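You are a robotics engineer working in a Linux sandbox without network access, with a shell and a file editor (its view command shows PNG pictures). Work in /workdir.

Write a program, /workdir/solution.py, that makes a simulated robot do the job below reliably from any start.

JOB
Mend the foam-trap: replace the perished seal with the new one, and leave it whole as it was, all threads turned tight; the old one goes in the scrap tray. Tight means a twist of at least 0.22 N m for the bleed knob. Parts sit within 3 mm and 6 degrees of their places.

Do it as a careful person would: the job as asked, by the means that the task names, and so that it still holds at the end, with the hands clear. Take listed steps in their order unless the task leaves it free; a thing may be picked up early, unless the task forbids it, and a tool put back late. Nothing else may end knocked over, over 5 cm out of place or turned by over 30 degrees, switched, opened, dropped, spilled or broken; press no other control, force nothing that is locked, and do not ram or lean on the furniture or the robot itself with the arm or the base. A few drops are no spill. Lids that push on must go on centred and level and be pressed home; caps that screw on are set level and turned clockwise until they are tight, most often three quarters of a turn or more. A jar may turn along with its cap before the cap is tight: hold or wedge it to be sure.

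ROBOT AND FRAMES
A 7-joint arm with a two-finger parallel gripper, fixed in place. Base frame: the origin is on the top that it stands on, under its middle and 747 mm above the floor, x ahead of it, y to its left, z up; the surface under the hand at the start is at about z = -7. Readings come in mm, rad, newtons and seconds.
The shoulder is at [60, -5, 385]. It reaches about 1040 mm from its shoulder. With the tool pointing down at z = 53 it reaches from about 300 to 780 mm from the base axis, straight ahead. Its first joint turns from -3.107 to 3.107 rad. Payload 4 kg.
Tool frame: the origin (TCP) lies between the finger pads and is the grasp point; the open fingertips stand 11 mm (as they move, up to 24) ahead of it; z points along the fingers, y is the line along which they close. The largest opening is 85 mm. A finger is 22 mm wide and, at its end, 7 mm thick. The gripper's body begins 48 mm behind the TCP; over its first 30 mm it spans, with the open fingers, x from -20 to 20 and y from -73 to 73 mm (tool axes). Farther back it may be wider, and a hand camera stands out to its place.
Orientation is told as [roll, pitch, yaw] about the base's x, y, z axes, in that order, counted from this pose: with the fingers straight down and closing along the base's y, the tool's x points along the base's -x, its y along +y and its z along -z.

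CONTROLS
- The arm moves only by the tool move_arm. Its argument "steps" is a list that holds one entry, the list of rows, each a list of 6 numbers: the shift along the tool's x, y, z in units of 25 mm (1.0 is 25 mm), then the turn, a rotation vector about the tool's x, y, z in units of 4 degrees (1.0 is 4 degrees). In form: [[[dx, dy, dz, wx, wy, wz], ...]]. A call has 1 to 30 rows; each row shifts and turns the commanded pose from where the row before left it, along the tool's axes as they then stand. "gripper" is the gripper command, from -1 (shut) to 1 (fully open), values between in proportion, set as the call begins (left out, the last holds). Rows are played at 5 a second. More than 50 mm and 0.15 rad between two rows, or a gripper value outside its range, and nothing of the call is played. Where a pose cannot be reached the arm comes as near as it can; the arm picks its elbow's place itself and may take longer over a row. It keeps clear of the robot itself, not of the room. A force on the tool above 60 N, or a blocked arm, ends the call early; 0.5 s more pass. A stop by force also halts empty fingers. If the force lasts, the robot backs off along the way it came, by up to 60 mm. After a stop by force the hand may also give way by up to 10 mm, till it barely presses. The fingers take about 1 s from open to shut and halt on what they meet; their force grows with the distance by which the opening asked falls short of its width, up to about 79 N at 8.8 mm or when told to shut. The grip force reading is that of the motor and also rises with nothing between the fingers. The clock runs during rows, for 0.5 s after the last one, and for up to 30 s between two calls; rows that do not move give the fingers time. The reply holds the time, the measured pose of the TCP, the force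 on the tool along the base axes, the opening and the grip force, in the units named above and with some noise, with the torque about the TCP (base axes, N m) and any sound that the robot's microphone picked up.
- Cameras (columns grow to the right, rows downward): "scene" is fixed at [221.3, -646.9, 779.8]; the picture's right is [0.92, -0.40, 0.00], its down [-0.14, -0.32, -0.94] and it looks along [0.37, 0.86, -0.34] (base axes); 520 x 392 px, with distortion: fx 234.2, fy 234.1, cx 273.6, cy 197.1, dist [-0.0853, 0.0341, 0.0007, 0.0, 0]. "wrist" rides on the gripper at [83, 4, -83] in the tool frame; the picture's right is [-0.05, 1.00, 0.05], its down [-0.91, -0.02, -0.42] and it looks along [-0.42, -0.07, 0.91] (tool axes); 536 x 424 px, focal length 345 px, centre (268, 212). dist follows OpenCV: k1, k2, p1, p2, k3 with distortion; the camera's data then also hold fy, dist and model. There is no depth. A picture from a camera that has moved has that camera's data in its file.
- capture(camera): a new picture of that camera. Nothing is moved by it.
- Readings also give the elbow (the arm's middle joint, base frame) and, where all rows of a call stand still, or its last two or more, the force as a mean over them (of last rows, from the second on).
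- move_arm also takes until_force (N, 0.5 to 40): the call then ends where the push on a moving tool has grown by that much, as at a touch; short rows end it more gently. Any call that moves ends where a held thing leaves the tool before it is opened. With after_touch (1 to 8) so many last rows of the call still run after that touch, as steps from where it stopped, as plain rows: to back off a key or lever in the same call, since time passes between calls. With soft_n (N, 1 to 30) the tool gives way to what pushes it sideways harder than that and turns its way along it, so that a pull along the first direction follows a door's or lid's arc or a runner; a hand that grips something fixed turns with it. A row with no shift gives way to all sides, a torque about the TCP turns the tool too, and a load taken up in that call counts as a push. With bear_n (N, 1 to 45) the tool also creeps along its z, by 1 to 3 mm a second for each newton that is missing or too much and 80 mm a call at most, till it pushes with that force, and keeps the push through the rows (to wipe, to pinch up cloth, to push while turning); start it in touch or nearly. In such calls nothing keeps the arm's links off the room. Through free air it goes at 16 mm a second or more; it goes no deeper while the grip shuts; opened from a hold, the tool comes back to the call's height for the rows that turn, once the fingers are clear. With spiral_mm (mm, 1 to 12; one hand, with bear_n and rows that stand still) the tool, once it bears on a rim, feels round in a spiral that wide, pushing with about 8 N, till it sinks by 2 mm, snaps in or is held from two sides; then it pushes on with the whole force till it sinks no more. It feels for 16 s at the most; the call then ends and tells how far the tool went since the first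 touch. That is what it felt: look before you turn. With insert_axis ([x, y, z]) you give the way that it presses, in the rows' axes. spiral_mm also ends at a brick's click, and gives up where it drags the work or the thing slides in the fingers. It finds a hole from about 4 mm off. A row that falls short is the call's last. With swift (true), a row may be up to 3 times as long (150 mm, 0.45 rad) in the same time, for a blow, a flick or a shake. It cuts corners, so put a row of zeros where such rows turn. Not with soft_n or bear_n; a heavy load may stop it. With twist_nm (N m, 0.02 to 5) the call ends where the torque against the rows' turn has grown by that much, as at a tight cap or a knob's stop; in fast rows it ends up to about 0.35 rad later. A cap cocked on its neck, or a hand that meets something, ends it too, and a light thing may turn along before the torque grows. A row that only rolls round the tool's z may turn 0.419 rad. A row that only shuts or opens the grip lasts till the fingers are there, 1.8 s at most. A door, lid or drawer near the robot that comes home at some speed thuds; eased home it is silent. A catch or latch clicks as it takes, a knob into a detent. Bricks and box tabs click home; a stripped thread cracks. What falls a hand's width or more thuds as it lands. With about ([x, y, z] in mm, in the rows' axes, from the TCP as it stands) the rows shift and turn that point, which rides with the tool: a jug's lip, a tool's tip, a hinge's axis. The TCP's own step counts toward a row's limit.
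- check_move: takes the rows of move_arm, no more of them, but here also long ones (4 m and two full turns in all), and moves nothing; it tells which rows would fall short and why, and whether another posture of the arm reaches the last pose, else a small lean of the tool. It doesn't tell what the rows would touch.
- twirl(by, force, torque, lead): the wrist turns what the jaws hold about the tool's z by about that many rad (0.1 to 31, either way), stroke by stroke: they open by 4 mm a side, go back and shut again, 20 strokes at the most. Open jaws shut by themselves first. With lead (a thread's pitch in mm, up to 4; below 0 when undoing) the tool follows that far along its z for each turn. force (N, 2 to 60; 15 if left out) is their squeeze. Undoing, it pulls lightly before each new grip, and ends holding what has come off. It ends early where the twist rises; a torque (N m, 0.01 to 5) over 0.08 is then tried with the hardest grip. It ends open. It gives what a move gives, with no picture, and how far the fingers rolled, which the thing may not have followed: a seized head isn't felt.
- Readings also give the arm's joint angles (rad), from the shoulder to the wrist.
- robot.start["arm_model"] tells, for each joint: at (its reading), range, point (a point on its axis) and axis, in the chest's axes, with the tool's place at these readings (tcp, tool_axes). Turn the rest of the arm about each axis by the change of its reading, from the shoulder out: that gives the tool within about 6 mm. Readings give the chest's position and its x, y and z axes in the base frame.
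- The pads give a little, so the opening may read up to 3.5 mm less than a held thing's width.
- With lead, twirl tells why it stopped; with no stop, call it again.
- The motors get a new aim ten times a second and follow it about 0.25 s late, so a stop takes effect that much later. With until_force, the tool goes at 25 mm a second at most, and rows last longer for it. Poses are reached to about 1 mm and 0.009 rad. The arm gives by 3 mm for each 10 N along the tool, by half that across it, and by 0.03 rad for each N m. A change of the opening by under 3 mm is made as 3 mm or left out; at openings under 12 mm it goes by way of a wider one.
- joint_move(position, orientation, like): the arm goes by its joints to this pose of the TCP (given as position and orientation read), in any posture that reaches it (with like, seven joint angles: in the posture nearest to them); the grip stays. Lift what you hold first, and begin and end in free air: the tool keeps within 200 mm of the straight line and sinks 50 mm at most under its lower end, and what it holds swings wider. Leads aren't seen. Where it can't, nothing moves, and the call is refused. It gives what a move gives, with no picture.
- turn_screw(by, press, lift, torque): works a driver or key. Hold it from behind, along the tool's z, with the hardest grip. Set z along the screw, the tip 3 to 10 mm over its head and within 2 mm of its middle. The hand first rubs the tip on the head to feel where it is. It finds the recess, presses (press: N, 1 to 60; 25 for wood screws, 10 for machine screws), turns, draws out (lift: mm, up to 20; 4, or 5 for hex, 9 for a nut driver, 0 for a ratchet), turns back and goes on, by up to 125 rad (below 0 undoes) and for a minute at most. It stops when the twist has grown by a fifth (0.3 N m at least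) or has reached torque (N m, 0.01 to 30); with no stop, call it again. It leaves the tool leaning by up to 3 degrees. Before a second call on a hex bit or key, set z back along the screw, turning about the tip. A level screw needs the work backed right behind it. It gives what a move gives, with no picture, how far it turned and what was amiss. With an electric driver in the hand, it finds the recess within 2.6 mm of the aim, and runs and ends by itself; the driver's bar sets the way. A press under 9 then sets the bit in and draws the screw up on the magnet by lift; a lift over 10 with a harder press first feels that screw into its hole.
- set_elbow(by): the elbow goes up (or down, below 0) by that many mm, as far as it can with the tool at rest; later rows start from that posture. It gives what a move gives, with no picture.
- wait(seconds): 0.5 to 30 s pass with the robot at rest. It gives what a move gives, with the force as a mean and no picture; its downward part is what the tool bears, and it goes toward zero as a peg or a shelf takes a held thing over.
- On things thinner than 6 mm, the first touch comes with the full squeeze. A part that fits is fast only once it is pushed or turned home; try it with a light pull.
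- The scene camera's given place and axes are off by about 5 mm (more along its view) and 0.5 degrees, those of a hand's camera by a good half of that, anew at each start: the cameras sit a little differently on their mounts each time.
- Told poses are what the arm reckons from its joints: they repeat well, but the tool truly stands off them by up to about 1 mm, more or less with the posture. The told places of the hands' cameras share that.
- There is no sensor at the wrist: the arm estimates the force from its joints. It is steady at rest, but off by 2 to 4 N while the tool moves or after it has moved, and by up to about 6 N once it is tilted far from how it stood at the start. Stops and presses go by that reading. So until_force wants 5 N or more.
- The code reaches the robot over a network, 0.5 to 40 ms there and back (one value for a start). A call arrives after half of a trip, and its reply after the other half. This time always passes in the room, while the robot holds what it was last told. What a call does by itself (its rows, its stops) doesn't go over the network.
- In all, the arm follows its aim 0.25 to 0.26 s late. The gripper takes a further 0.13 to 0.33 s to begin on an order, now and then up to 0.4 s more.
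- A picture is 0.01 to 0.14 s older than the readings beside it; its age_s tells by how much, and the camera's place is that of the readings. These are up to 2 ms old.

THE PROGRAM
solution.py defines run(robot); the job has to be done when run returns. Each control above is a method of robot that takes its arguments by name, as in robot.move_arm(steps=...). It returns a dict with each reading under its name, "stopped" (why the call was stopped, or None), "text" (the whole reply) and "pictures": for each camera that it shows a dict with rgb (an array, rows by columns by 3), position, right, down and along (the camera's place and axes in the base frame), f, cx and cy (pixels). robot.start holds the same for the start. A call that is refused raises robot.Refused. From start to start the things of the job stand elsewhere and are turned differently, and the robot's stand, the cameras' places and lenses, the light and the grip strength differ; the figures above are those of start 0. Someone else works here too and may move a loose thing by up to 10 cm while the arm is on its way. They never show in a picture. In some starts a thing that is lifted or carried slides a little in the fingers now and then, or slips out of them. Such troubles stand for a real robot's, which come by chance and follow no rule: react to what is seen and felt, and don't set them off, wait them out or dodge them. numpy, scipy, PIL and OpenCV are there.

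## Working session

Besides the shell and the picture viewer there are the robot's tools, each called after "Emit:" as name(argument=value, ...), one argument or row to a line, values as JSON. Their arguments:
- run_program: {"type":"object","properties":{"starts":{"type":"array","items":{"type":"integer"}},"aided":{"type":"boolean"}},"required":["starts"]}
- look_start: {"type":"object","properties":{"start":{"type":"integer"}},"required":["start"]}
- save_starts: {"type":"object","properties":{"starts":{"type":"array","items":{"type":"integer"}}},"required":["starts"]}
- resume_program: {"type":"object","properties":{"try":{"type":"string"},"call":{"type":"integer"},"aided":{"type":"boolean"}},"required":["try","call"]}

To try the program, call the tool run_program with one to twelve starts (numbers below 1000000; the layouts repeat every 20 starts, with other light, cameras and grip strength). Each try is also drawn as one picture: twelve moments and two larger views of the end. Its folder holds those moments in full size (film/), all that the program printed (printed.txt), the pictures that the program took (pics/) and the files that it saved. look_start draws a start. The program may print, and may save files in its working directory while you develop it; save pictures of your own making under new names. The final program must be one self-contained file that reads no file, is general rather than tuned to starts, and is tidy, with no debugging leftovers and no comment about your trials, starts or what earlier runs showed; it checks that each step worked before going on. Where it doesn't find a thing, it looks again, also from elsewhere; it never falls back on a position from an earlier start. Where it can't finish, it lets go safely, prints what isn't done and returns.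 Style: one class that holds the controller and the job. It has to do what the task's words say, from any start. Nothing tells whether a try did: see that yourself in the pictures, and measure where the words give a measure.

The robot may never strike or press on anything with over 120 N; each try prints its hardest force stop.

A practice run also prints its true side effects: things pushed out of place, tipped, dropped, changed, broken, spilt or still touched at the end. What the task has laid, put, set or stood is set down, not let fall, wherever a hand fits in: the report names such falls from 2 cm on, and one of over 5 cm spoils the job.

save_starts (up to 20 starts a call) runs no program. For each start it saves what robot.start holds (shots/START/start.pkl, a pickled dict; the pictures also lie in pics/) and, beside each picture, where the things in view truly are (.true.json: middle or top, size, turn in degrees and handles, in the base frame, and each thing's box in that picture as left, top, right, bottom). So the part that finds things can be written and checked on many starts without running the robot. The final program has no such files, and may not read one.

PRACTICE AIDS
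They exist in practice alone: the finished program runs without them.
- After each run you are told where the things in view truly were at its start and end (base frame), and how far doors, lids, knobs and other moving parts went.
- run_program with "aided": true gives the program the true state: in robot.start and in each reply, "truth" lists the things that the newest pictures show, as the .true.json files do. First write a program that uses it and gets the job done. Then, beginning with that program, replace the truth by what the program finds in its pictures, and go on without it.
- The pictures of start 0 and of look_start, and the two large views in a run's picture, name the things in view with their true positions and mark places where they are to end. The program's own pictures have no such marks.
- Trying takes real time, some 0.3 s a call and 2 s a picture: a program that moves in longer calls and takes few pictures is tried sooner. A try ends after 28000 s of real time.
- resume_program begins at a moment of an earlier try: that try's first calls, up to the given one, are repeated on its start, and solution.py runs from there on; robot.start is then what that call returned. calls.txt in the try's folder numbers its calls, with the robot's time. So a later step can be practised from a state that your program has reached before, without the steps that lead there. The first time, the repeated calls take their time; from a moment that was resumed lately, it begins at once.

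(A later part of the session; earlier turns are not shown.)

View /workdir/dev/t.png

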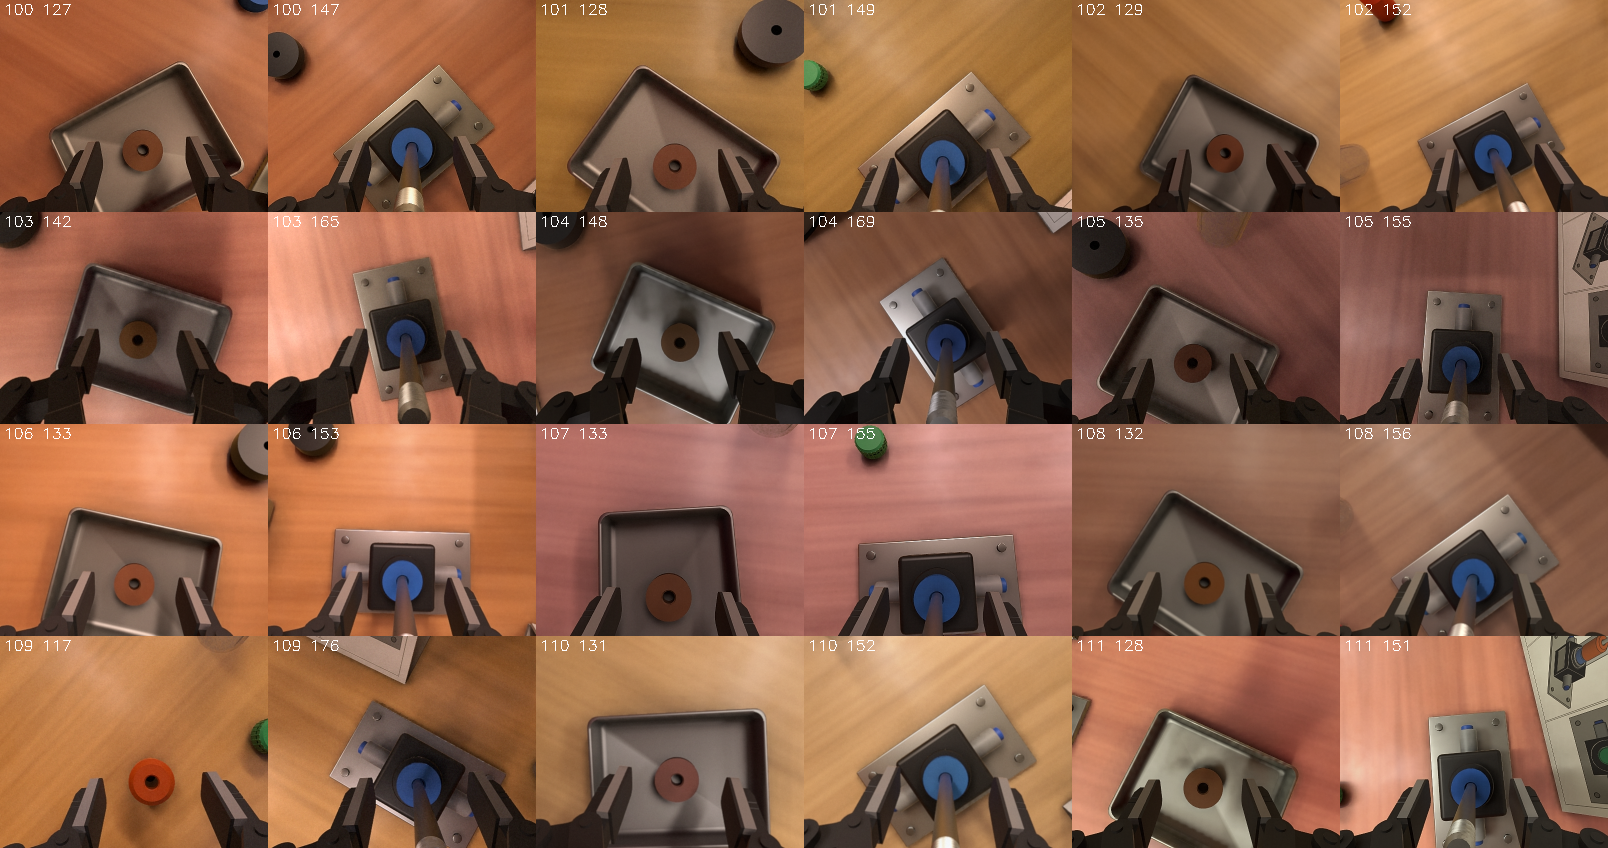

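```bash
cd /workdir && cmp solution.py dev/final_v27.py && wc -l solution.py && ls dev && sed -n 1,420p solution.py
```

```text
1261 solution.py
base.py
build.sh
cam.py
chk.py
ed.py
elb.py
exp1.py
f2.py
f3.py
fake.py
final_v27.py
hook.py
ik.py
m_scene0.png
m_scene1.png
m_wrist0.png
m_wrist1.png
main1.py
main2.py
main3.py
main4.py
main5.py
main6.py
marg.py
mont.py
moved.py
moves.py
prof.py
qs.py
rec.py
res.sh
show.py
snap.py
src_v15
src_v18
src_v24
src_v27
sum.py
t.png
t1.py
t10.py
t11.py
t12.py
t13.py
t14.py
t15.py
t16.py
t17.py
t18.py
t19.py
t2.png
t2.py
t20.py
t21.py
t22.py
t23.py
t3.png
t3.py
t4.py
t5.py
t6.py
t7.py
t8.py
t9.py
tile.py
tr.sh
util.py
"""Mend the foam-trap: strip it, scrap the perished seal, and build it up again on the new one.

Lengths are in mm, in the base frame unless they are said to be in the tool's. A part's place is
told by its foot (the middle of its lower face) and its axis. A heading is the direction in which
the hand's camera stands from the fingers; a lean tips the hand away from that direction.
"""
from contextlib import suppress
from types import SimpleNamespace as Record

import cv2
import numpy as np
from scipy import ndimage
from scipy.spatial.transform import Rotation

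UP = np.array([0.0, 0.0, 1.0])
FINGERS_DOWN = np.diag([-1.0, 1.0, -1.0])
SHOULDER = np.array([60.0, 0.0, 385.0])
HALF_FINGER = 11.0
HIGH = 380.0                          # at this height the hand passes over everything

ROD_TOP = 184.0                       # over the table
THREAD = Record(pitch=1.25, length=7.5)
BODY = [(90.0, 10.0), (65.0, 50.0), (4.0, ROD_TOP)]    # the trap's fixed part as (radius, height)
TIGHT = 0.5                           # N m; well over the 0.22 asked, as the arm feels twist coarsely
LEAN = np.radians(28)                 # lets the rod pass between the gripper and its camera
SIDES = np.linspace(-2.5, 2.5, 21)    # the headings to choose from, counted from straight outward
SLANTS = np.radians([-35, 55])        # leans, a quarter turn apart, that keep the hand off the table
TRAY = Record(length=130.0, width=100.0, height=25.0, floor=4.0)
CLUTTER_HEIGHT = 270.0                # allowed for whatever else stands on the table
CELL, MAP_REACH = 4.0, 600.0          # the map of the table round the trap

# seat, slack: the foot's height over the table in the whole trap, and how far over that it may
#   be felt to stop without there being anything else that it could have caught on.
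# lean, hold, inset, squeeze: the grip; the fingers' lowest corner is `hold` over the foot and
#   `inset` behind the axis, and they are asked for `squeeze` less than the part's width.
# rims: circular edges as (radius, height, face: 1 upper or -1 lower), those of the wall first.
KNOB = Record(name="bleed knob", radius=16.0, height=22.0, seat=172.0, slack=5.0, colour="green",
              lean=0.0, hold=4.0, inset=11.0, squeeze=6.5,
              rims=[(16.2, 5.5, -1), (16.2, 19.6, 1), (14.2, 22, 1), (10, 0, -1)])
PLATE = Record(name="top plate", radius=28.0, height=18.0, seat=154.0, slack=3.5, colour="black",
               lean=0.0, hold=3.0, inset=11.0, squeeze=6.5,
               rims=[(28, 6, -1), (28, 18, 1), (4.3, 18, 1), (21.5, 0.7, -1)])
TUBE = Record(name="sight tube", radius=25.5, height=110.0, seat=50.0, slack=4.5, colour="clear",
              lean=0.0, hold=78.0, inset=11.0, squeeze=6.5,
              rims=[(25.5, 0, -1), (25.5, 110, 1), (22.2, 0, -1), (22.2, 110, 1)])
FLOAT = Record(name="float", radius=18.0, height=42.0, seat=70.0, slack=10.0, colour="red",
               lean=LEAN, hold=8.0, inset=7.0, squeeze=6.5,
               rims=[(18, 4, -1), (18, 38, 1), (14, 0, -1), (14, 42, 1), (5.3, 0, -1), (5.3, 42, 1)])
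NEW_SEAL = Record(name="new seal", radius=17.0, height=12.0, seat=58.0, slack=10.0, colour="blue",
                  lean=LEAN, hold=1.0, inset=4.0, squeeze=3.5,
                  rims=[(17, 0, -1), (17, 12, 1), (5.1, 0, -1), (5.1, 12, 1)])
OLD_SEAL = Record(**{**vars(NEW_SEAL), "name": "perished seal", "colour": "brown"})
ONE_WAY_UP = (KNOB, PLATE)
VIVID = (KNOB, FLOAT, NEW_SEAL)


# ---------------------------------------------------------------- geometry

def wrap(angle):
    return (angle + np.pi) % (2 * np.pi) - np.pi


def norm(v):
    return np.linalg.norm(v, axis=-1)


def unit(v):
    return v / np.maximum(norm(v), 1e-9)[..., None]


def level(heading):
    return np.array([np.cos(heading), np.sin(heading), 0.0])


def at_height(point, z):
    return np.array([point[0], point[1], z])


def apart(a, b):
    """The distance between points as seen from above."""
    return norm((a - b)[..., :2])


def azimuth(point):
    return np.arctan2(point[1] - SHOULDER[1], point[0] - SHOULDER[0])


def attitude(heading, lean=0.0):
    """The tool's axes, as columns."""
    return Rotation.from_euler("xyz", [0, lean, heading + np.pi]).as_matrix() @ FINGERS_DOWN


def fingertip(opening):
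    """How far the fingertips stand ahead of the TCP; their links swing on an arc."""
    return np.sqrt(57.15 ** 2 - (opening / 2 - 5.5) ** 2) - 32.6


def circle(middle, radius, count=8, axis=UP):
    first = unit(np.cross(axis, np.eye(3)[np.argmin(np.abs(axis))]))
    angles = np.arange(count)[:, None] * 2 * np.pi / count
    return middle + radius * (np.cos(angles) * first + np.sin(angles) * np.cross(axis, first))


def grid(middle, reach, step, along=(1, 0, 0), across=(0, 1, 0)):
    """A square of points; the first index runs `along`, the second `across`."""
    ticks = np.arange(-round(reach / step), round(reach / step) + 1) * step
    return middle + ticks[:, None, None] * np.array(along) + ticks[None, :, None] * np.array(across)


def resting_axes(part):
    """The ways in which a part can come to rest; those that are alike at both ends have half as many."""
    count = max(18, round(part.height / 3))
    axes = [UP] + [level(angle) for angle in np.arange(count) * np.pi / count]
    return axes + [-axis for axis in axes if part in ONE_WAY_UP]


def stance(part, axis):
    """The way from a resting part's place, on the table under its middle, to its foot."""
    return (part.height / 2 if abs(axis[2]) > 0.5 else part.radius) * UP - part.height / 2 * axis


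# ---------------------------------------------------------------- pictures

def make_view(picture):
    """A picture as a pinhole camera, with its chroma and the strength of its edges."""
    rgb = np.asarray(picture["rgb"], np.float32)
    focal = np.array([picture["f"], picture.get("fy", picture["f"])], float)
    centre = np.array([picture["cx"], picture["cy"]], float) - 0.5
    if picture.get("dist") is not None:
        lens = np.array([[focal[0], 0, centre[0]], [0, focal[1], centre[1]], [0, 0, 1]])
        rgb = cv2.undistort(rgb, lens, np.asarray(picture["dist"], float))
    soft = np.log(cv2.GaussianBlur(rgb, (0, 0), 1.2) + 12)
    chroma = np.dstack([soft[..., 0] - soft[..., 1], soft[..., 1] - soft[..., 2]])
    light = np.sqrt(cv2.GaussianBlur(rgb.mean(2), (0, 0), 0.8) + 12) / 6
    layers = np.dstack([light, chroma])
    du, dv = (cv2.Scharr(layers, -1, *order) / 32 for order in ((1, 0), (0, 1)))
    return Record(place=np.array(picture["position"], float), focal=focal, centre=centre,
                  axes=np.array([picture[k] for k in ("right", "down", "along")], float),
                  chroma=chroma, open=np.ones(rgb.shape[:2], np.float32),
                  edges=np.dstack([(du * du).sum(2), (du * dv).sum(2), (dv * dv).sum(2)]))


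def project(view, points):
    local = (points - view.place) @ view.axes.T
    return view.centre + view.focal * local[..., :2] / np.maximum(local[..., 2:], 1.0)


def sight(view, pixels, z):
    """The points at height z that pixels show."""
    rays = ((pixels - view.centre) / view.focal) @ view.axes[:2] + view.axes[2]
    return view.place + rays * (z - view.place[2]) / np.minimum(rays[..., 2:], -1e-3)


def sample(image, pixels):
    """An image's values at an array of pixels; zero outside it."""
    count = pixels.size // 2
    rows = np.resize(np.clip(pixels, -9, 9999).astype(np.float32), (count // 500 + 1, 500, 2))
    values = cv2.remap(np.asarray(image, np.float32), rows, None, cv2.INTER_LINEAR)
    return values.reshape(-1, *image.shape[2:])[:count].reshape(pixels.shape[:-1] + image.shape[2:])


def edge_strength(view, pixels, normals):
    """How sharply the picture changes across a line, and how sharply in all."""
    uu, uv, vv = np.moveaxis(sample(view.edges, pixels), -1, 0)
    nu, nv = normals[..., 0], normals[..., 1]
    return np.sqrt(np.abs(uu * nu * nu + 2 * uv * nu * nv + vv * nv * nv)), np.sqrt(uu + vv)


def trace(view, points, tangents):
    """Points on lines in space as pixels, with the lines' normals in the picture."""
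    pixels = project(view, points)
    return pixels, unit(project(view, points + 0.2 * tangents) - pixels)[..., ::-1] * [1, -1]


def edge_score(view, points, tangents, visible=True):
    """Per outline: the summed evidence for its edges, and the number of its points in view."""
    pixels, normals = trace(view, points, tangents)
    across, total = edge_strength(view, pixels, normals)
    along = np.sqrt(np.abs(total ** 2 - across ** 2))
    weight = visible * sample(view.open, pixels)
    return (weight * np.maximum(across - 2 * along, 0) / (total + 0.02)).sum(-1), weight.sum(-1)


def colour_mask(view, colour, wood=None):
    """The pixels that have a part's colour, or the table's, whose chroma is `wood`."""
    red, yellow = view.chroma[..., 0], view.chroma[..., 1]
    if colour == "green":
        return (red < -0.15) & (yellow > 0.1)
    if colour == "blue":
        return (red < 0.0) & (yellow < -0.1) & (red + yellow < -0.35)
    depth = view.chroma @ wood / (wood @ wood)
    hue = wrap(np.arctan2(yellow, red) - np.arctan2(wood[1], wood[0]))
    bare = (depth > 0.62) & (depth < 1.7) & (np.abs(hue) < 0.22)
    if colour == "wood":
        return bare
    if colour == "red":
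        return red > max(0.45, wood[0] + 0.17)
    if colour == "brown":
        return (red > 0.15) & (red < 0.75) & (yellow > 0.0)
    if colour == "black":
        return (norm(view.chroma) < 0.5) & ~bare
    return (depth > 0.25) & (np.abs(hue) < 1.0)


def sharp_mask(view, spread, least=0.04):
    """The pixels near an edge that is sharper than the table's grain."""
    return ndimage.maximum_filter(view.edges[..., 0] + view.edges[..., 2], spread) > least ** 2


def outline(part, feet, axis, eye, count=36):
    """Points on a part's rims and flanks for each foot, their tangents, and which the eye sees."""
    feet = np.asarray(feet)[..., None, :]
    lines = []
    for radius, height, face in part.rims:
        spokes = circle(0, 1, count if radius > 8 else count // 2, axis)
        points = feet + height * axis + radius * spokes
        rays = unit(eye - points)
        rise = rays @ axis
        visible = (np.abs(rise) if part is TUBE else face * rise) > 0.2
        if radius > 8:
            visible |= ((rays * spokes).sum(-1) > 0) & ((radius >= part.radius) | (face * rise > -0.5))
        else:
            drift = (rays - rise[..., None] * axis) * (part.height / (np.abs(rise) + 1e-6))[..., None]
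            visible |= norm(radius * spokes + drift) < radius - 0.5
        lines.append((points, np.cross(axis, spokes), visible))
    (radius, low, _), (_, high, _) = part.rims[:2]
    side = np.cross(axis, eye - feet)
    cosine = np.minimum(radius / (norm(side) + 1e-6), 1.0)[..., None]
    heights = np.linspace(low, high, 2 + max(2, round(count * (high - low) / 180)))[1:-1, None]
    for sign in (-1, 1):
        spoke = cosine * np.cross(unit(side), axis) + sign * np.sqrt(1 - cosine ** 2) * unit(side)
        lines.append((feet + radius * spoke + heights * axis, axis, cosine[..., 0] < 0.7))
    return (np.concatenate([p for p, _, _ in lines], -2),
            np.concatenate([np.broadcast_to(t, p.shape) for p, t, _ in lines], -2),
            np.concatenate([np.broadcast_to(v, p.shape[:-1]) for p, _, v in lines], -1))


def colour_share(part, views, feet, axis, wood):
    """For each foot: how much of a part there would show the part's colour."""
    points = circle(np.asarray(feet)[..., None, :] + 0.7 * part.height * axis, 0.65 * part.radius, 8, axis)
    hits, seen = 0.0, 1e-3
    for view in views:
        pixels = project(view, points)
        hits = hits + sample(colour_mask(view, part.colour, wood) * view.open, pixels).sum(-1)
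        seen = seen + sample(view.open, pixels).sum(-1)
    return hits / seen


def likeliest(part, views, feet, axis, wood, least_share=0.3):
    """The foot, out of many, at which colour and edges speak most for the part; and its score."""
    feet = feet.reshape(-1, 3)
    best = (feet[0] if len(feet) else np.zeros(3), 0.0)
    for batch in np.array_split(feet, 1 + len(feet) // 1500):
        share = colour_share(part, views, batch, axis, wood)
        batch, share = batch[share >= least_share], share[share >= least_share]
        if len(batch):
            evidence, seen = np.sum(
                [edge_score(v, *outline(part, batch, axis, v.place, 24)) for v in views], 0)
            score = evidence / (np.maximum(seen, 15 + part.height / 2) + 15) * (0.5 + 0.5 * share)
            if score.max() > best[1]:
                best = (batch[score.argmax()], score.max())
    return best


def edge_offsets(view, pixels, normals, reach):
    """How far along each normal the nearest clear edge lies, and whether there is one."""
    steps = np.arange(-reach - 0.5, reach + 0.75, 0.5)
    across, total = edge_strength(view, pixels[:, None] + steps[:, None] * normals[:, None],
                                  normals[:, None])
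    before, here, after = across[:, :-2], across[:, 1:-1], across[:, 2:]
    peaks = (here >= before) & (here > after) & (here > 0.85 * total[:, 1:-1]) & (here > 0.012)
    merit = peaks * np.sqrt(here) * np.exp(-(steps[1:-1] / reach) ** 2)
    pick = np.arange(len(pixels)), merit.argmax(1)
    bend = np.maximum(2 * here[pick] - before[pick] - after[pick], 1e-9)
    return steps[1:-1][pick[1]] + np.clip(0.25 * (after[pick] - before[pick]) / bend, -1, 1), peaks[pick]


def fit_part(part, views, foot, axis, freedoms):
    """Pull a part's outline onto the pictures' edges.

    Each freedom is a shift and a turn (six numbers) as large as the doubt about it. `match` in
    the result is the share of the visible outline that ends on an edge.
    """
    freedoms = np.array(freedoms, float)

    def pose(amounts):
        change = amounts @ freedoms
        new_axis = Rotation.from_rotvec(change[3:]).apply(axis)
        return foot + change[:3] + part.height * (axis - new_axis), new_axis

    amounts = np.zeros(len(freedoms))
    for reach in (5, 4, 3, 2.5, 2, 2, 2):
        now, now_axis = pose(amounts)
        clues = []
        for view in views:
            points, tangents, visible = outline(part, now, now_axis, view.place, 72)
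            pixels, normals = trace(view, points, tangents)
            gap, found = edge_offsets(view, pixels, normals, reach)
            levers = points - now - part.height * now_axis
            moves = freedoms[:, None, :3] + np.cross(freedoms[:, None, 3:], levers)
            slope = 100 * ((project(view, points + moves / 100) - pixels) * normals).sum(-1).T
            shown = visible & (sample(view.open, pixels) > 0.9)
            clues.append((slope[shown], gap[shown], found[shown]))
        slope, gap, found = map(np.concatenate, zip(*clues))
        weighted = slope.T * found / (1 + (gap / (0.3 * reach)) ** 2) / 4
        amounts += np.linalg.solve(weighted @ slope + np.eye(len(amounts)), weighted @ gap - amounts)
    now, now_axis = pose(amounts)
    match = (found & (np.abs(gap) < 1.0)).sum() / (max(len(gap), 0.6 * visible.sum()) + 10)
    return Record(foot=now, axis=now_axis, match=match)


def shifts(x, y, z):
    return np.diag([x, y, z, 0, 0, 0])[:3]


def find_part(part, views, places, axes, wood, least_share):
    """The place and axis, out of many, with which a resting part fits the pictures best.

    One that may have fallen can also be propped on something, if that fits clearly better.
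    """
    guesses = [(*likeliest(part, views, places + stance(part, axis), axis, wood, least_share), axis)
               for axis in axes]
    fallen, finds = len(axes) > 1, []
    flat, propped = np.diag([4, 4, 0.4, 0, 0, 0.15]), np.diag([4, 4, 3, 0.2, 0.2, 0.15])
    for foot, _, axis in sorted(guesses, key=lambda guess: -guess[1])[:8]:
        for freedoms, handicap in ((flat, 0.0), (propped, 0.2))[:1 + fallen]:
            fit = fit_part(part, views, foot, axis, freedoms)
            score = likeliest(part, views, fit.foot, fit.axis, wood, least_share)[1]
            finds.append(Record(part=part, place=fit.foot - stance(part, fit.axis), axis=fit.axis,
                                fallen=fallen, merit=fit.match + score, score=score, handicap=handicap))
    return max(finds, key=lambda find: find.merit - find.handicap)


def stands_out(part, views, places, wood):
    """Which places show the part's colour, and sharp edges in every view that they lie in."""
    plain = colour_share(part, views, places + (part.radius - 0.7 * part.height) * UP, UP, wood) < 0.3
    for view in views:
        spread = round(2.2 * part.radius * view.focal[0] / view.place[2])
        smooth = ~sharp_mask(view, spread, 0.025 if part is TUBE else 0.04)
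        plain |= sample(smooth * view.open, project(view, places + part.radius * UP)) > 0.5
    return ~plain


def hide(view, corners):
    """Leave the pixels that show a convex body out of a view."""
    cv2.fillConvexPoly(view.open, cv2.convexHull(project(view, corners).round().astype(np.int32)), 0)


def hide_fingers(view, position, axes, opening):
    """Leave each finger's pad, rib and links out of a view."""
    pad, tip = opening / 2, fingertip(opening)
    pieces = [[(12, pad + y, tip + z) for y in (-0.3, 9) for z in (1, -39)],
              [(9, pad + y, tip + z) for y, z in ((5, -2), (16, -2), (18, -45), (5, -45))],
              [(15, pad + 2, tip - 35), (15, pad + 34, tip - 38), (20, pad + 48, -62),
               (21, pad + 3, tip - 43), (21, 4, -72)]]
    for side in (-1, 1):
        for piece in pieces:
            corners = np.array([(sign * x, side * y, z) for x, y, z in piece for sign in (-1, 1)])
            hide(view, position + corners @ axes.T)


def news(view, earlier, z):
    """A view less the edges that an earlier one, from about the same place over height z, had too."""
    pixels = np.indices(view.open.shape[::-1]).T
    now, then = (v.edges[..., 0] + v.edges[..., 2] for v in (view, earlier))
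    then = sample(ndimage.maximum_filter(then * earlier.open, 5), project(earlier, sight(view, pixels, z)))
    fresh = (now > 2.5 * then) & ndimage.binary_erosion(view.open, iterations=5)
    return Record(**{**vars(view), "edges": view.edges * fresh[..., None]})


def sight_plate(view, trap, wood):
    """Where one view puts the top plate of a trap that is roughly known, and the line of sight."""
    feet = np.array([grid(trap + (KNOB.seat + z) * UP, 14, 1) for z in range(-12, 13, 6)])
    knob = fit_part(KNOB, [view], likeliest(KNOB, [view], feet, UP, wood)[0], UP, shifts(6, 6, 8)).foot
    green = cv2.dilate(colour_mask(view, "green").astype(np.uint8), np.ones((5, 5)))
    rim, fits = [Record(**{**vars(view), "open": view.open * (1 - green)})], []
    for depth in (-12, -6, 0, 6):
        feet = grid(knob + depth * unit(view.place - knob) - PLATE.height * UP, 4, 0.5)
        fits.append(fit_part(PLATE, rim, likeliest(PLATE, rim, feet, UP, wood)[0], UP, shifts(6, 6, 8)))
    fit = max(fits, key=lambda fit: fit.match)
    return Record(foot=fit.foot, match=fit.match, ray=fit.foot + PLATE.height * UP - view.place)


def knob_guesses(view):
    """(merit, place) for each green spot that could be the knob on top of the trap."""
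    _, _, stats, middles = cv2.connectedComponentsWithStats(colour_mask(view, "green").astype(np.uint8))
    guesses = []
    for area, pixel in zip(stats[1:, cv2.CC_STAT_AREA], middles[1:]):
        place = sight(view, pixel, KNOB.seat + 8)
        size = np.sqrt(area) * ((place - view.place) @ view.axes[2]) / view.focal[0]
        if 12 < size < 60 and 230 < apart(place, SHOULDER) < 760:
            below = np.array([at_height(place, z) for z in range(60, 120, 5)])
            redness = sample(view.chroma @ [1.0, -1.0], project(view, below)).max()
            guesses.append((np.clip(redness, 0, 0.5) - 2 * abs(np.log(size / 30)), place))
    return guesses


def solve_mount(sightings, height, doubt):
    """The foot that all sightings agree on, and the camera's shift and turn that make them agree."""
    rows = [np.diag([0, 0, 1 / doubt] + [1 / 3.0] * 3 + [1 / 0.005] * 3)]
    values = [rows[0][2] * height]
    for s in sightings:
        along = np.outer(unit(s.ray), unit(s.ray))
        weight = (np.eye(3) - along) / 0.4 + along / (0.6 * (norm(s.ray) / 150) ** 2)
        rows.append(weight @ np.hstack([np.eye(3), -s.axes, np.cross(s.ray, s.axes.T).T]))
        values.append(weight @ s.foot)
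    return np.split(np.linalg.lstsq(np.vstack(rows), np.concatenate(values), rcond=None)[0], 3)


def table_chroma(views, trap):
    """The table's colour, taken from a ring round the trap."""
    ring = grid(trap, 260, 10)
    ring = ring[(apart(ring, trap) > 110) & (apart(ring, trap) < 260)]
    values = [sample(v.chroma, project(v, ring))[sample(v.open, project(v, ring)) > 0.9] for v in views]
    return np.median(np.concatenate(values), 0)


def bare_votes(views, points, wood):
    """For each point: in how many views it shows bare table, and in how many it shows at all."""
    pixels = [project(view, points) for view in views]
```

Emit:
run_program(
  starts=[112,113,114,115,116,117,118,119,120,121,122,123],
)

```text
start 112: the program ran to its end; ended at 762 s after 242 calls; force stops 0; side effects: none; picture: runs/028_start112/film.png
truly, at the start (base frame, mm): seal middle [144.0, 574.0, 2.0], turned -62.0 degrees; float middle [30.0, 414.0, 87.0], turned 57.0 degrees; sight tube middle [30.0, 414.0, 101.0], turned 57.0 degrees; top plate middle [30.0, 414.0, 159.0], turned 57.0 degrees; bleed knob middle [30.0, 414.0, 180.0], turned 160.0 degrees; perished seal middle [30.0, 414.0, 60.0], turned 57.0 degrees; scrap tray top [277.0, 664.0, 0.0], turned 12.0 degrees
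truly, at the end (base frame, mm): seal middle [31.0, 414.0, 60.0], turned -50.0 degrees; float middle [31.0, 413.0, 87.0], turned 42.0 degrees; sight tube middle [29.0, 414.0, 101.0], turned 57.0 degrees; top plate middle [30.0, 414.0, 159.0], turned 57.0 degrees; bleed knob middle [30.0, 414.0, 179.0], turned -143.0 degrees; perished seal middle [275.0, 664.0, 6.0], turned 92.0 degrees; scrap tray top [277.0, 665.0, 0.0], turned 12.0 degrees; leaflet middle [-287.0, 356.0, 128.0], turned 60.0 degrees
The foam-trap is mended.

start 113: the program ran to its end; ended at 725 s after 222 calls; force stops 0; side effects: none; picture: runs/028_start113/film.png
truly, at the start (base frame, mm): seal middle [494.0, 361.0, -3.0], turned -137.0 degrees; float middle [354.0, 290.0, 82.0], turned 10.0 degrees; sight tube middle [354.0, 290.0, 96.0], turned 10.0 degrees; top plate middle [354.0, 290.0, 154.0], turned 10.0 degrees; bleed knob middle [354.0, 290.0, 174.0], turned 142.0 degrees; perished seal middle [354.0, 290.0, 55.0], turned 10.0 degrees; scrap tray top [538.0, 204.0, -5.0], turned -164.0 degrees
truly, at the end (base frame, mm): seal middle [354.0, 291.0, 55.0], turned -132.0 degrees; float middle [354.0, 290.0, 82.0], turned 10.0 degrees; sight tube middle [354.0, 291.0, 96.0], turned 11.0 degrees; top plate middle [354.0, 291.0, 154.0], turned 11.0 degrees; bleed knob middle [354.0, 290.0, 174.0], turned -150.0 degrees; perished seal middle [538.0, 204.0, 1.0], turned 3.0 degrees; scrap tray top [538.0, 204.0, -5.0], turned -164.0 degrees; scrap tray middle [538.0, 204.0, 4.0], turned -164.0 degrees
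The foam-trap is mended.

start 114: the program ran to its end; ended at 830 s after 273 calls; force stops 0; side effects: none; picture: runs/028_start114/film.png
truly, at the start (base frame, mm): seal middle [594.0, 129.0, 3.0], turned 1.0 degrees; float middle [426.0, 190.0, 88.0], turned -8.0 degrees; sight tube middle [426.0, 190.0, 102.0], turned -8.0 degrees; top plate middle [426.0, 190.0, 160.0], turned -8.0 degrees; bleed knob middle [426.0, 190.0, 182.0], turned -9.0 degrees; perished seal middle [426.0, 190.0, 61.0], turned -8.0 degrees; scrap tray top [756.0, 115.0, 1.0], turned -13.0 degrees
truly, at the end (base frame, mm): float middle [427.0, 190.0, 88.0], turned -8.0 degrees; sight tube middle [426.0, 190.0, 102.0], turned -7.0 degrees; top plate middle [426.0, 190.0, 160.0], turned 6.0 degrees; bleed knob middle [426.0, 190.0, 180.0], turned -115.0 degrees; perished seal middle [755.0, 116.0, 7.0], turned -92.0 degrees; scrap tray top [757.0, 115.0, 1.0], turned -13.0 degrees
The top plate: it left the fingers; trying again.
The top plate: it left the fingers; trying again.
The foam-trap is mended.

start 115: the program ran to its end; ended at 826 s after 268 calls; force stops 0; side effects: none; picture: runs/028_start115/film.png
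truly, at the start (base frame, mm): seal middle [425.0, 69.0, -1.0], turned 97.0 degrees; float middle [350.0, 210.0, 84.0], turned -4.0 degrees; sight tube middle [350.0, 210.0, 98.0], turned -4.0 degrees; top plate middle [350.0, 210.0, 156.0], turned -4.0 degrees; bleed knob middle [350.0, 210.0, 176.0], turned -4.0 degrees; perished seal middle [350.0, 210.0, 57.0], turned -4.0 degrees; scrap tray top [624.0, 61.0, -3.0], turned -36.0 degrees; leaflet middle [154.0, 433.0, 125.0], turned 3.0 degrees
truly, at the end (base frame, mm): float middle [349.0, 211.0, 84.0], turned -5.0 degrees; sight tube middle [350.0, 211.0, 98.0], turned -5.0 degrees; top plate middle [350.0, 211.0, 156.0], turned -4.0 degrees; bleed knob middle [350.0, 210.0, 176.0], turned -113.0 degrees; perished seal middle [625.0, 65.0, 3.0], turned -107.0 degrees; scrap tray top [626.0, 61.0, -3.0], turned -36.0 degrees; leaflet middle [154.0, 433.0, 125.0], turned 3.0 degrees
The foam-trap is mended.

start 116: the program ran to its end; ended at 736 s after 249 calls; force stops 0; side effects: none; picture: runs/028_start116/film.png
truly, at the start (base frame, mm): seal middle [623.0, 260.0, 5.0], turned -161.0 degrees; float middle [374.0, 166.0, 90.0], turned 13.0 degrees; sight tube middle [374.0, 166.0, 104.0], turned 13.0 degrees; top plate middle [374.0, 166.0, 162.0], turned 13.0 degrees; bleed knob middle [374.0, 166.0, 184.0], turned -136.0 degrees; perished seal middle [374.0, 166.0, 63.0], turned 13.0 degrees; scrap tray top [711.0, 167.0, 3.0], turned -2.0 degrees; leaflet middle [14.0, 344.0, 131.0], turned -5.0 degrees
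truly, at the end (base frame, mm): seal middle [374.0, 166.0, 63.0], turned -172.0 degrees; float middle [375.0, 165.0, 90.0], turned 14.0 degrees; sight tube middle [375.0, 166.0, 104.0], turned 14.0 degrees; top plate middle [374.0, 166.0, 162.0], turned -98.0 degrees; bleed knob middle [374.0, 166.0, 182.0], turned -60.0 degrees; perished seal middle [709.0, 170.0, 9.0], turned 11.0 degrees; scrap tray top [711.0, 167.0, 3.0], turned -2.0 degrees
The foam-trap is mended.

start 117: the program ran to its end; ended at 819 s after 274 calls; force stops 0; side effects: none; picture: runs/028_start117/film.png
truly, at the start (base frame, mm): seal middle [582.0, 299.0, -4.0], turned -172.0 degrees; float middle [429.0, 200.0, 81.0], turned 6.0 degrees; sight tube middle [429.0, 200.0, 95.0], turned 6.0 degrees; top plate middle [429.0, 200.0, 153.0], turned 6.0 degrees; bleed knob middle [429.0, 200.0, 173.0], turned 6.0 degrees; perished seal middle [429.0, 200.0, 54.0], turned 6.0 degrees; scrap tray top [701.0, 164.0, -6.0], turned -29.0 degrees; leaflet middle [44.0, 412.0, 123.0], turned -10.0 degrees
truly, at the end (base frame, mm): seal middle [429.0, 200.0, 54.0], turned -145.0 degrees; float middle [429.0, 201.0, 81.0], turned -67.0 degrees; sight tube middle [429.0, 200.0, 95.0], turned 7.0 degrees; top plate middle [429.0, 200.0, 153.0], turned 6.0 degrees; bleed knob middle [429.0, 200.0, 173.0], turned -125.0 degrees; perished seal middle [701.0, 167.0, 0.0], turned -79.0 degrees; scrap tray top [701.0, 164.0, -6.0], turned -29.0 degrees
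The foam-trap is mended.

start 118: the program ran to its end; ended at 700 s after 224 calls; force stops 0; side effects: none; picture: runs/028_start118/film.png
truly, at the start (base frame, mm): seal middle [257.0, 453.0, -1.0], turned -63.0 degrees; float middle [270.0, 569.0, 84.0], turned -84.0 degrees; sight tube middle [270.0, 569.0, 98.0], turned -84.0 degrees; top plate middle [270.0, 569.0, 156.0], turned -84.0 degrees; bleed knob middle [270.0, 569.0, 178.0], turned -5.0 degrees; scrap tray top [289.0, 331.0, -3.0], turned 10.0 degrees
truly, at the end (base frame, mm): seal middle [269.0, 569.0, 57.0], turned -32.0 degrees; float middle [270.0, 570.0, 84.0], turned -61.0 degrees; sight tube middle [269.0, 569.0, 98.0], turned -84.0 degrees; top plate middle [270.0, 569.0, 156.0], turned -77.0 degrees; bleed knob middle [270.0, 569.0, 176.0], turned -173.0 degrees; perished seal middle [291.0, 335.0, 3.0], turned -126.0 degrees; scrap tray top [290.0, 332.0, -3.0], turned 10.0 degrees; scrap tray middle [290.0, 332.0, 6.0], turned 10.0 degrees
The foam-trap is mended.

start 119: the program ran to its end; ended at 791 s after 242 calls; force stops 0; side effects: none; picture: runs/028_start119/film.png
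truly, at the start (base frame, mm): seal middle [562.0, 9.0, 4.0], turned 43.0 degrees; float middle [584.0, 176.0, 89.0], turned -134.0 degrees; sight tube middle [584.0, 176.0, 103.0], turned -134.0 degrees; top plate middle [584.0, 176.0, 161.0], turned -134.0 degrees; bleed knob middle [584.0, 176.0, 181.0], turned -134.0 degrees; perished seal middle [584.0, 176.0, 62.0], turned -134.0 degrees; scrap tray top [410.0, 89.0, 2.0], turned -139.0 degrees
truly, at the end (base frame, mm): seal middle [585.0, 177.0, 62.0], turned 49.0 degrees; float middle [585.0, 175.0, 89.0], turned -134.0 degrees; sight tube middle [584.0, 176.0, 103.0], turned -134.0 degrees; top plate middle [585.0, 176.0, 161.0], turned -128.0 degrees; bleed knob middle [584.0, 176.0, 181.0], turned 44.0 degrees; perished seal middle [414.0, 89.0, 8.0], turned -124.0 degrees; scrap tray top [410.0, 89.0, 2.0], turned -139.0 degrees; scrap tray middle [410.0, 89.0, 11.0], turned -139.0 degrees
The top plate: it left the fingers; trying again.
The foam-trap is mended.

start 120: the program ran to its end; ended at 1029 s after 372 calls; force stops 0; side effects: none; picture: runs/028_start120/film.png
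truly, at the start (base frame, mm): seal middle [587.0, 12.0, -1.0], turned 163.0 degrees; float middle [415.0, 131.0, 84.0], turned 4.0 degrees; sight tube middle [415.0, 131.0, 98.0], turned 4.0 degrees; top plate middle [415.0, 131.0, 156.0], turned 4.0 degrees; bleed knob middle [415.0, 131.0, 176.0], turned 4.0 degrees; perished seal middle [415.0, 131.0, 57.0], turned 4.0 degrees; scrap tray top [594.0, 191.0, -3.0], turned 63.0 degrees
truly, at the end (base frame, mm): seal middle [416.0, 131.0, 57.0], turned -121.0 degrees; float middle [416.0, 131.0, 84.0], turned 62.0 degrees; sight tube middle [415.0, 131.0, 98.0], turned 4.0 degrees; top plate middle [416.0, 132.0, 156.0], turned 4.0 degrees; bleed knob middle [415.0, 131.0, 176.0], turned -32.0 degrees; perished seal middle [593.0, 195.0, 3.0], turned 72.0 degrees; scrap tray top [595.0, 191.0, -3.0], turned 63.0 degrees; scrap tray middle [595.0, 191.0, 5.0], turned 63.0 degrees; leaflet middle [140.0, 322.0, 125.0], turned 7.0 degrees
The bleed knob: it left the fingers; trying again.
The foam-trap is mended.

start 121: the program ran to its end; ended at 714 s after 242 calls; force stops 0; side effects: none; picture: runs/028_start121/film.png
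truly, at the start (base frame, mm): seal middle [390.0, 554.0, 2.0], turned -82.0 degrees; float middle [297.0, 369.0, 87.0], turned 39.0 degrees; sight tube middle [297.0, 369.0, 101.0], turned 39.0 degrees; top plate middle [297.0, 369.0, 159.0], turned 39.0 degrees; bleed knob middle [297.0, 369.0, 180.0], turned 90.0 degrees; perished seal middle [297.0, 369.0, 60.0], turned 39.0 degrees; scrap tray top [535.0, 475.0, 0.0], turned 9.0 degrees; leaflet middle [2.0, 399.0, 129.0], turned 40.0 degrees
truly, at the end (base frame, mm): float middle [296.0, 369.0, 87.0], turned 39.0 degrees; sight tube middle [297.0, 369.0, 101.0], turned 40.0 degrees; top plate middle [297.0, 370.0, 159.0], turned 40.0 degrees; bleed knob middle [297.0, 369.0, 179.0], turned -36.0 degrees; perished seal middle [532.0, 476.0, 6.0], turned 84.0 degrees; scrap tray top [535.0, 475.0, 0.0], turned 9.0 degrees; leaflet middle [2.0, 399.0, 129.0], turned 40.0 degrees
The foam-trap is mended.

start 122: the program ran to its end; ended at 737 s after 226 calls; force stops 0; side effects: none; picture: runs/028_start122/film.png
truly, at the start (base frame, mm): seal middle [495.0, 177.0, -4.0], turned 170.0 degrees; float middle [398.0, 291.0, 81.0], turned 11.0 degrees; sight tube middle [398.0, 291.0, 95.0], turned 11.0 degrees; top plate middle [398.0, 291.0, 153.0], turned 11.0 degrees; bleed knob middle [398.0, 291.0, 173.0], turned 11.0 degrees; perished seal middle [398.0, 291.0, 54.0], turned 11.0 degrees; scrap tray top [637.0, 436.0, -6.0], turned 24.0 degrees
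truly, at the end (base frame, mm): seal middle [398.0, 291.0, 54.0], turned 160.0 degrees; float middle [399.0, 291.0, 81.0], turned 16.0 degrees; sight tube middle [399.0, 291.0, 95.0], turned 10.0 degrees; top plate middle [399.0, 291.0, 153.0], turned 9.0 degrees; bleed knob middle [398.0, 291.0, 173.0], turned -114.0 degrees; perished seal middle [636.0, 440.0, 0.0], turned 82.0 degrees; scrap tray top [637.0, 437.0, -6.0], turned 24.0 degrees
The foam-trap is mended.

start 123: the program ran to its end; ended at 687 s after 224 calls; force stops 0; side effects: none; picture: runs/028_start123/film.png
truly, at the start (base frame, mm): seal middle [546.0, 102.0, 3.0], turned -111.0 degrees; float middle [440.0, 267.0, 88.0], turned 12.0 degrees; sight tube middle [440.0, 267.0, 102.0], turned 12.0 degrees; top plate middle [440.0, 267.0, 160.0], turned 12.0 degrees; bleed knob middle [440.0, 267.0, 182.0], turned -144.0 degrees; perished seal middle [440.0, 267.0, 61.0], turned 12.0 degrees; scrap tray top [689.0, 307.0, 1.0], turned 171.0 degrees
truly, at the end (base frame, mm): seal middle [441.0, 268.0, 61.0], turned -87.0 degrees; float middle [440.0, 266.0, 88.0], turned 26.0 degrees; sight tube middle [440.0, 268.0, 102.0], turned 11.0 degrees; top plate middle [441.0, 268.0, 160.0], turned 12.0 degrees; bleed knob middle [440.0, 267.0, 180.0], turned -86.0 degrees; perished seal middle [687.0, 306.0, 7.0], turned 61.0 degrees; scrap tray top [689.0, 307.0, 1.0], turned 171.0 degrees
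The foam-trap is mended.
```

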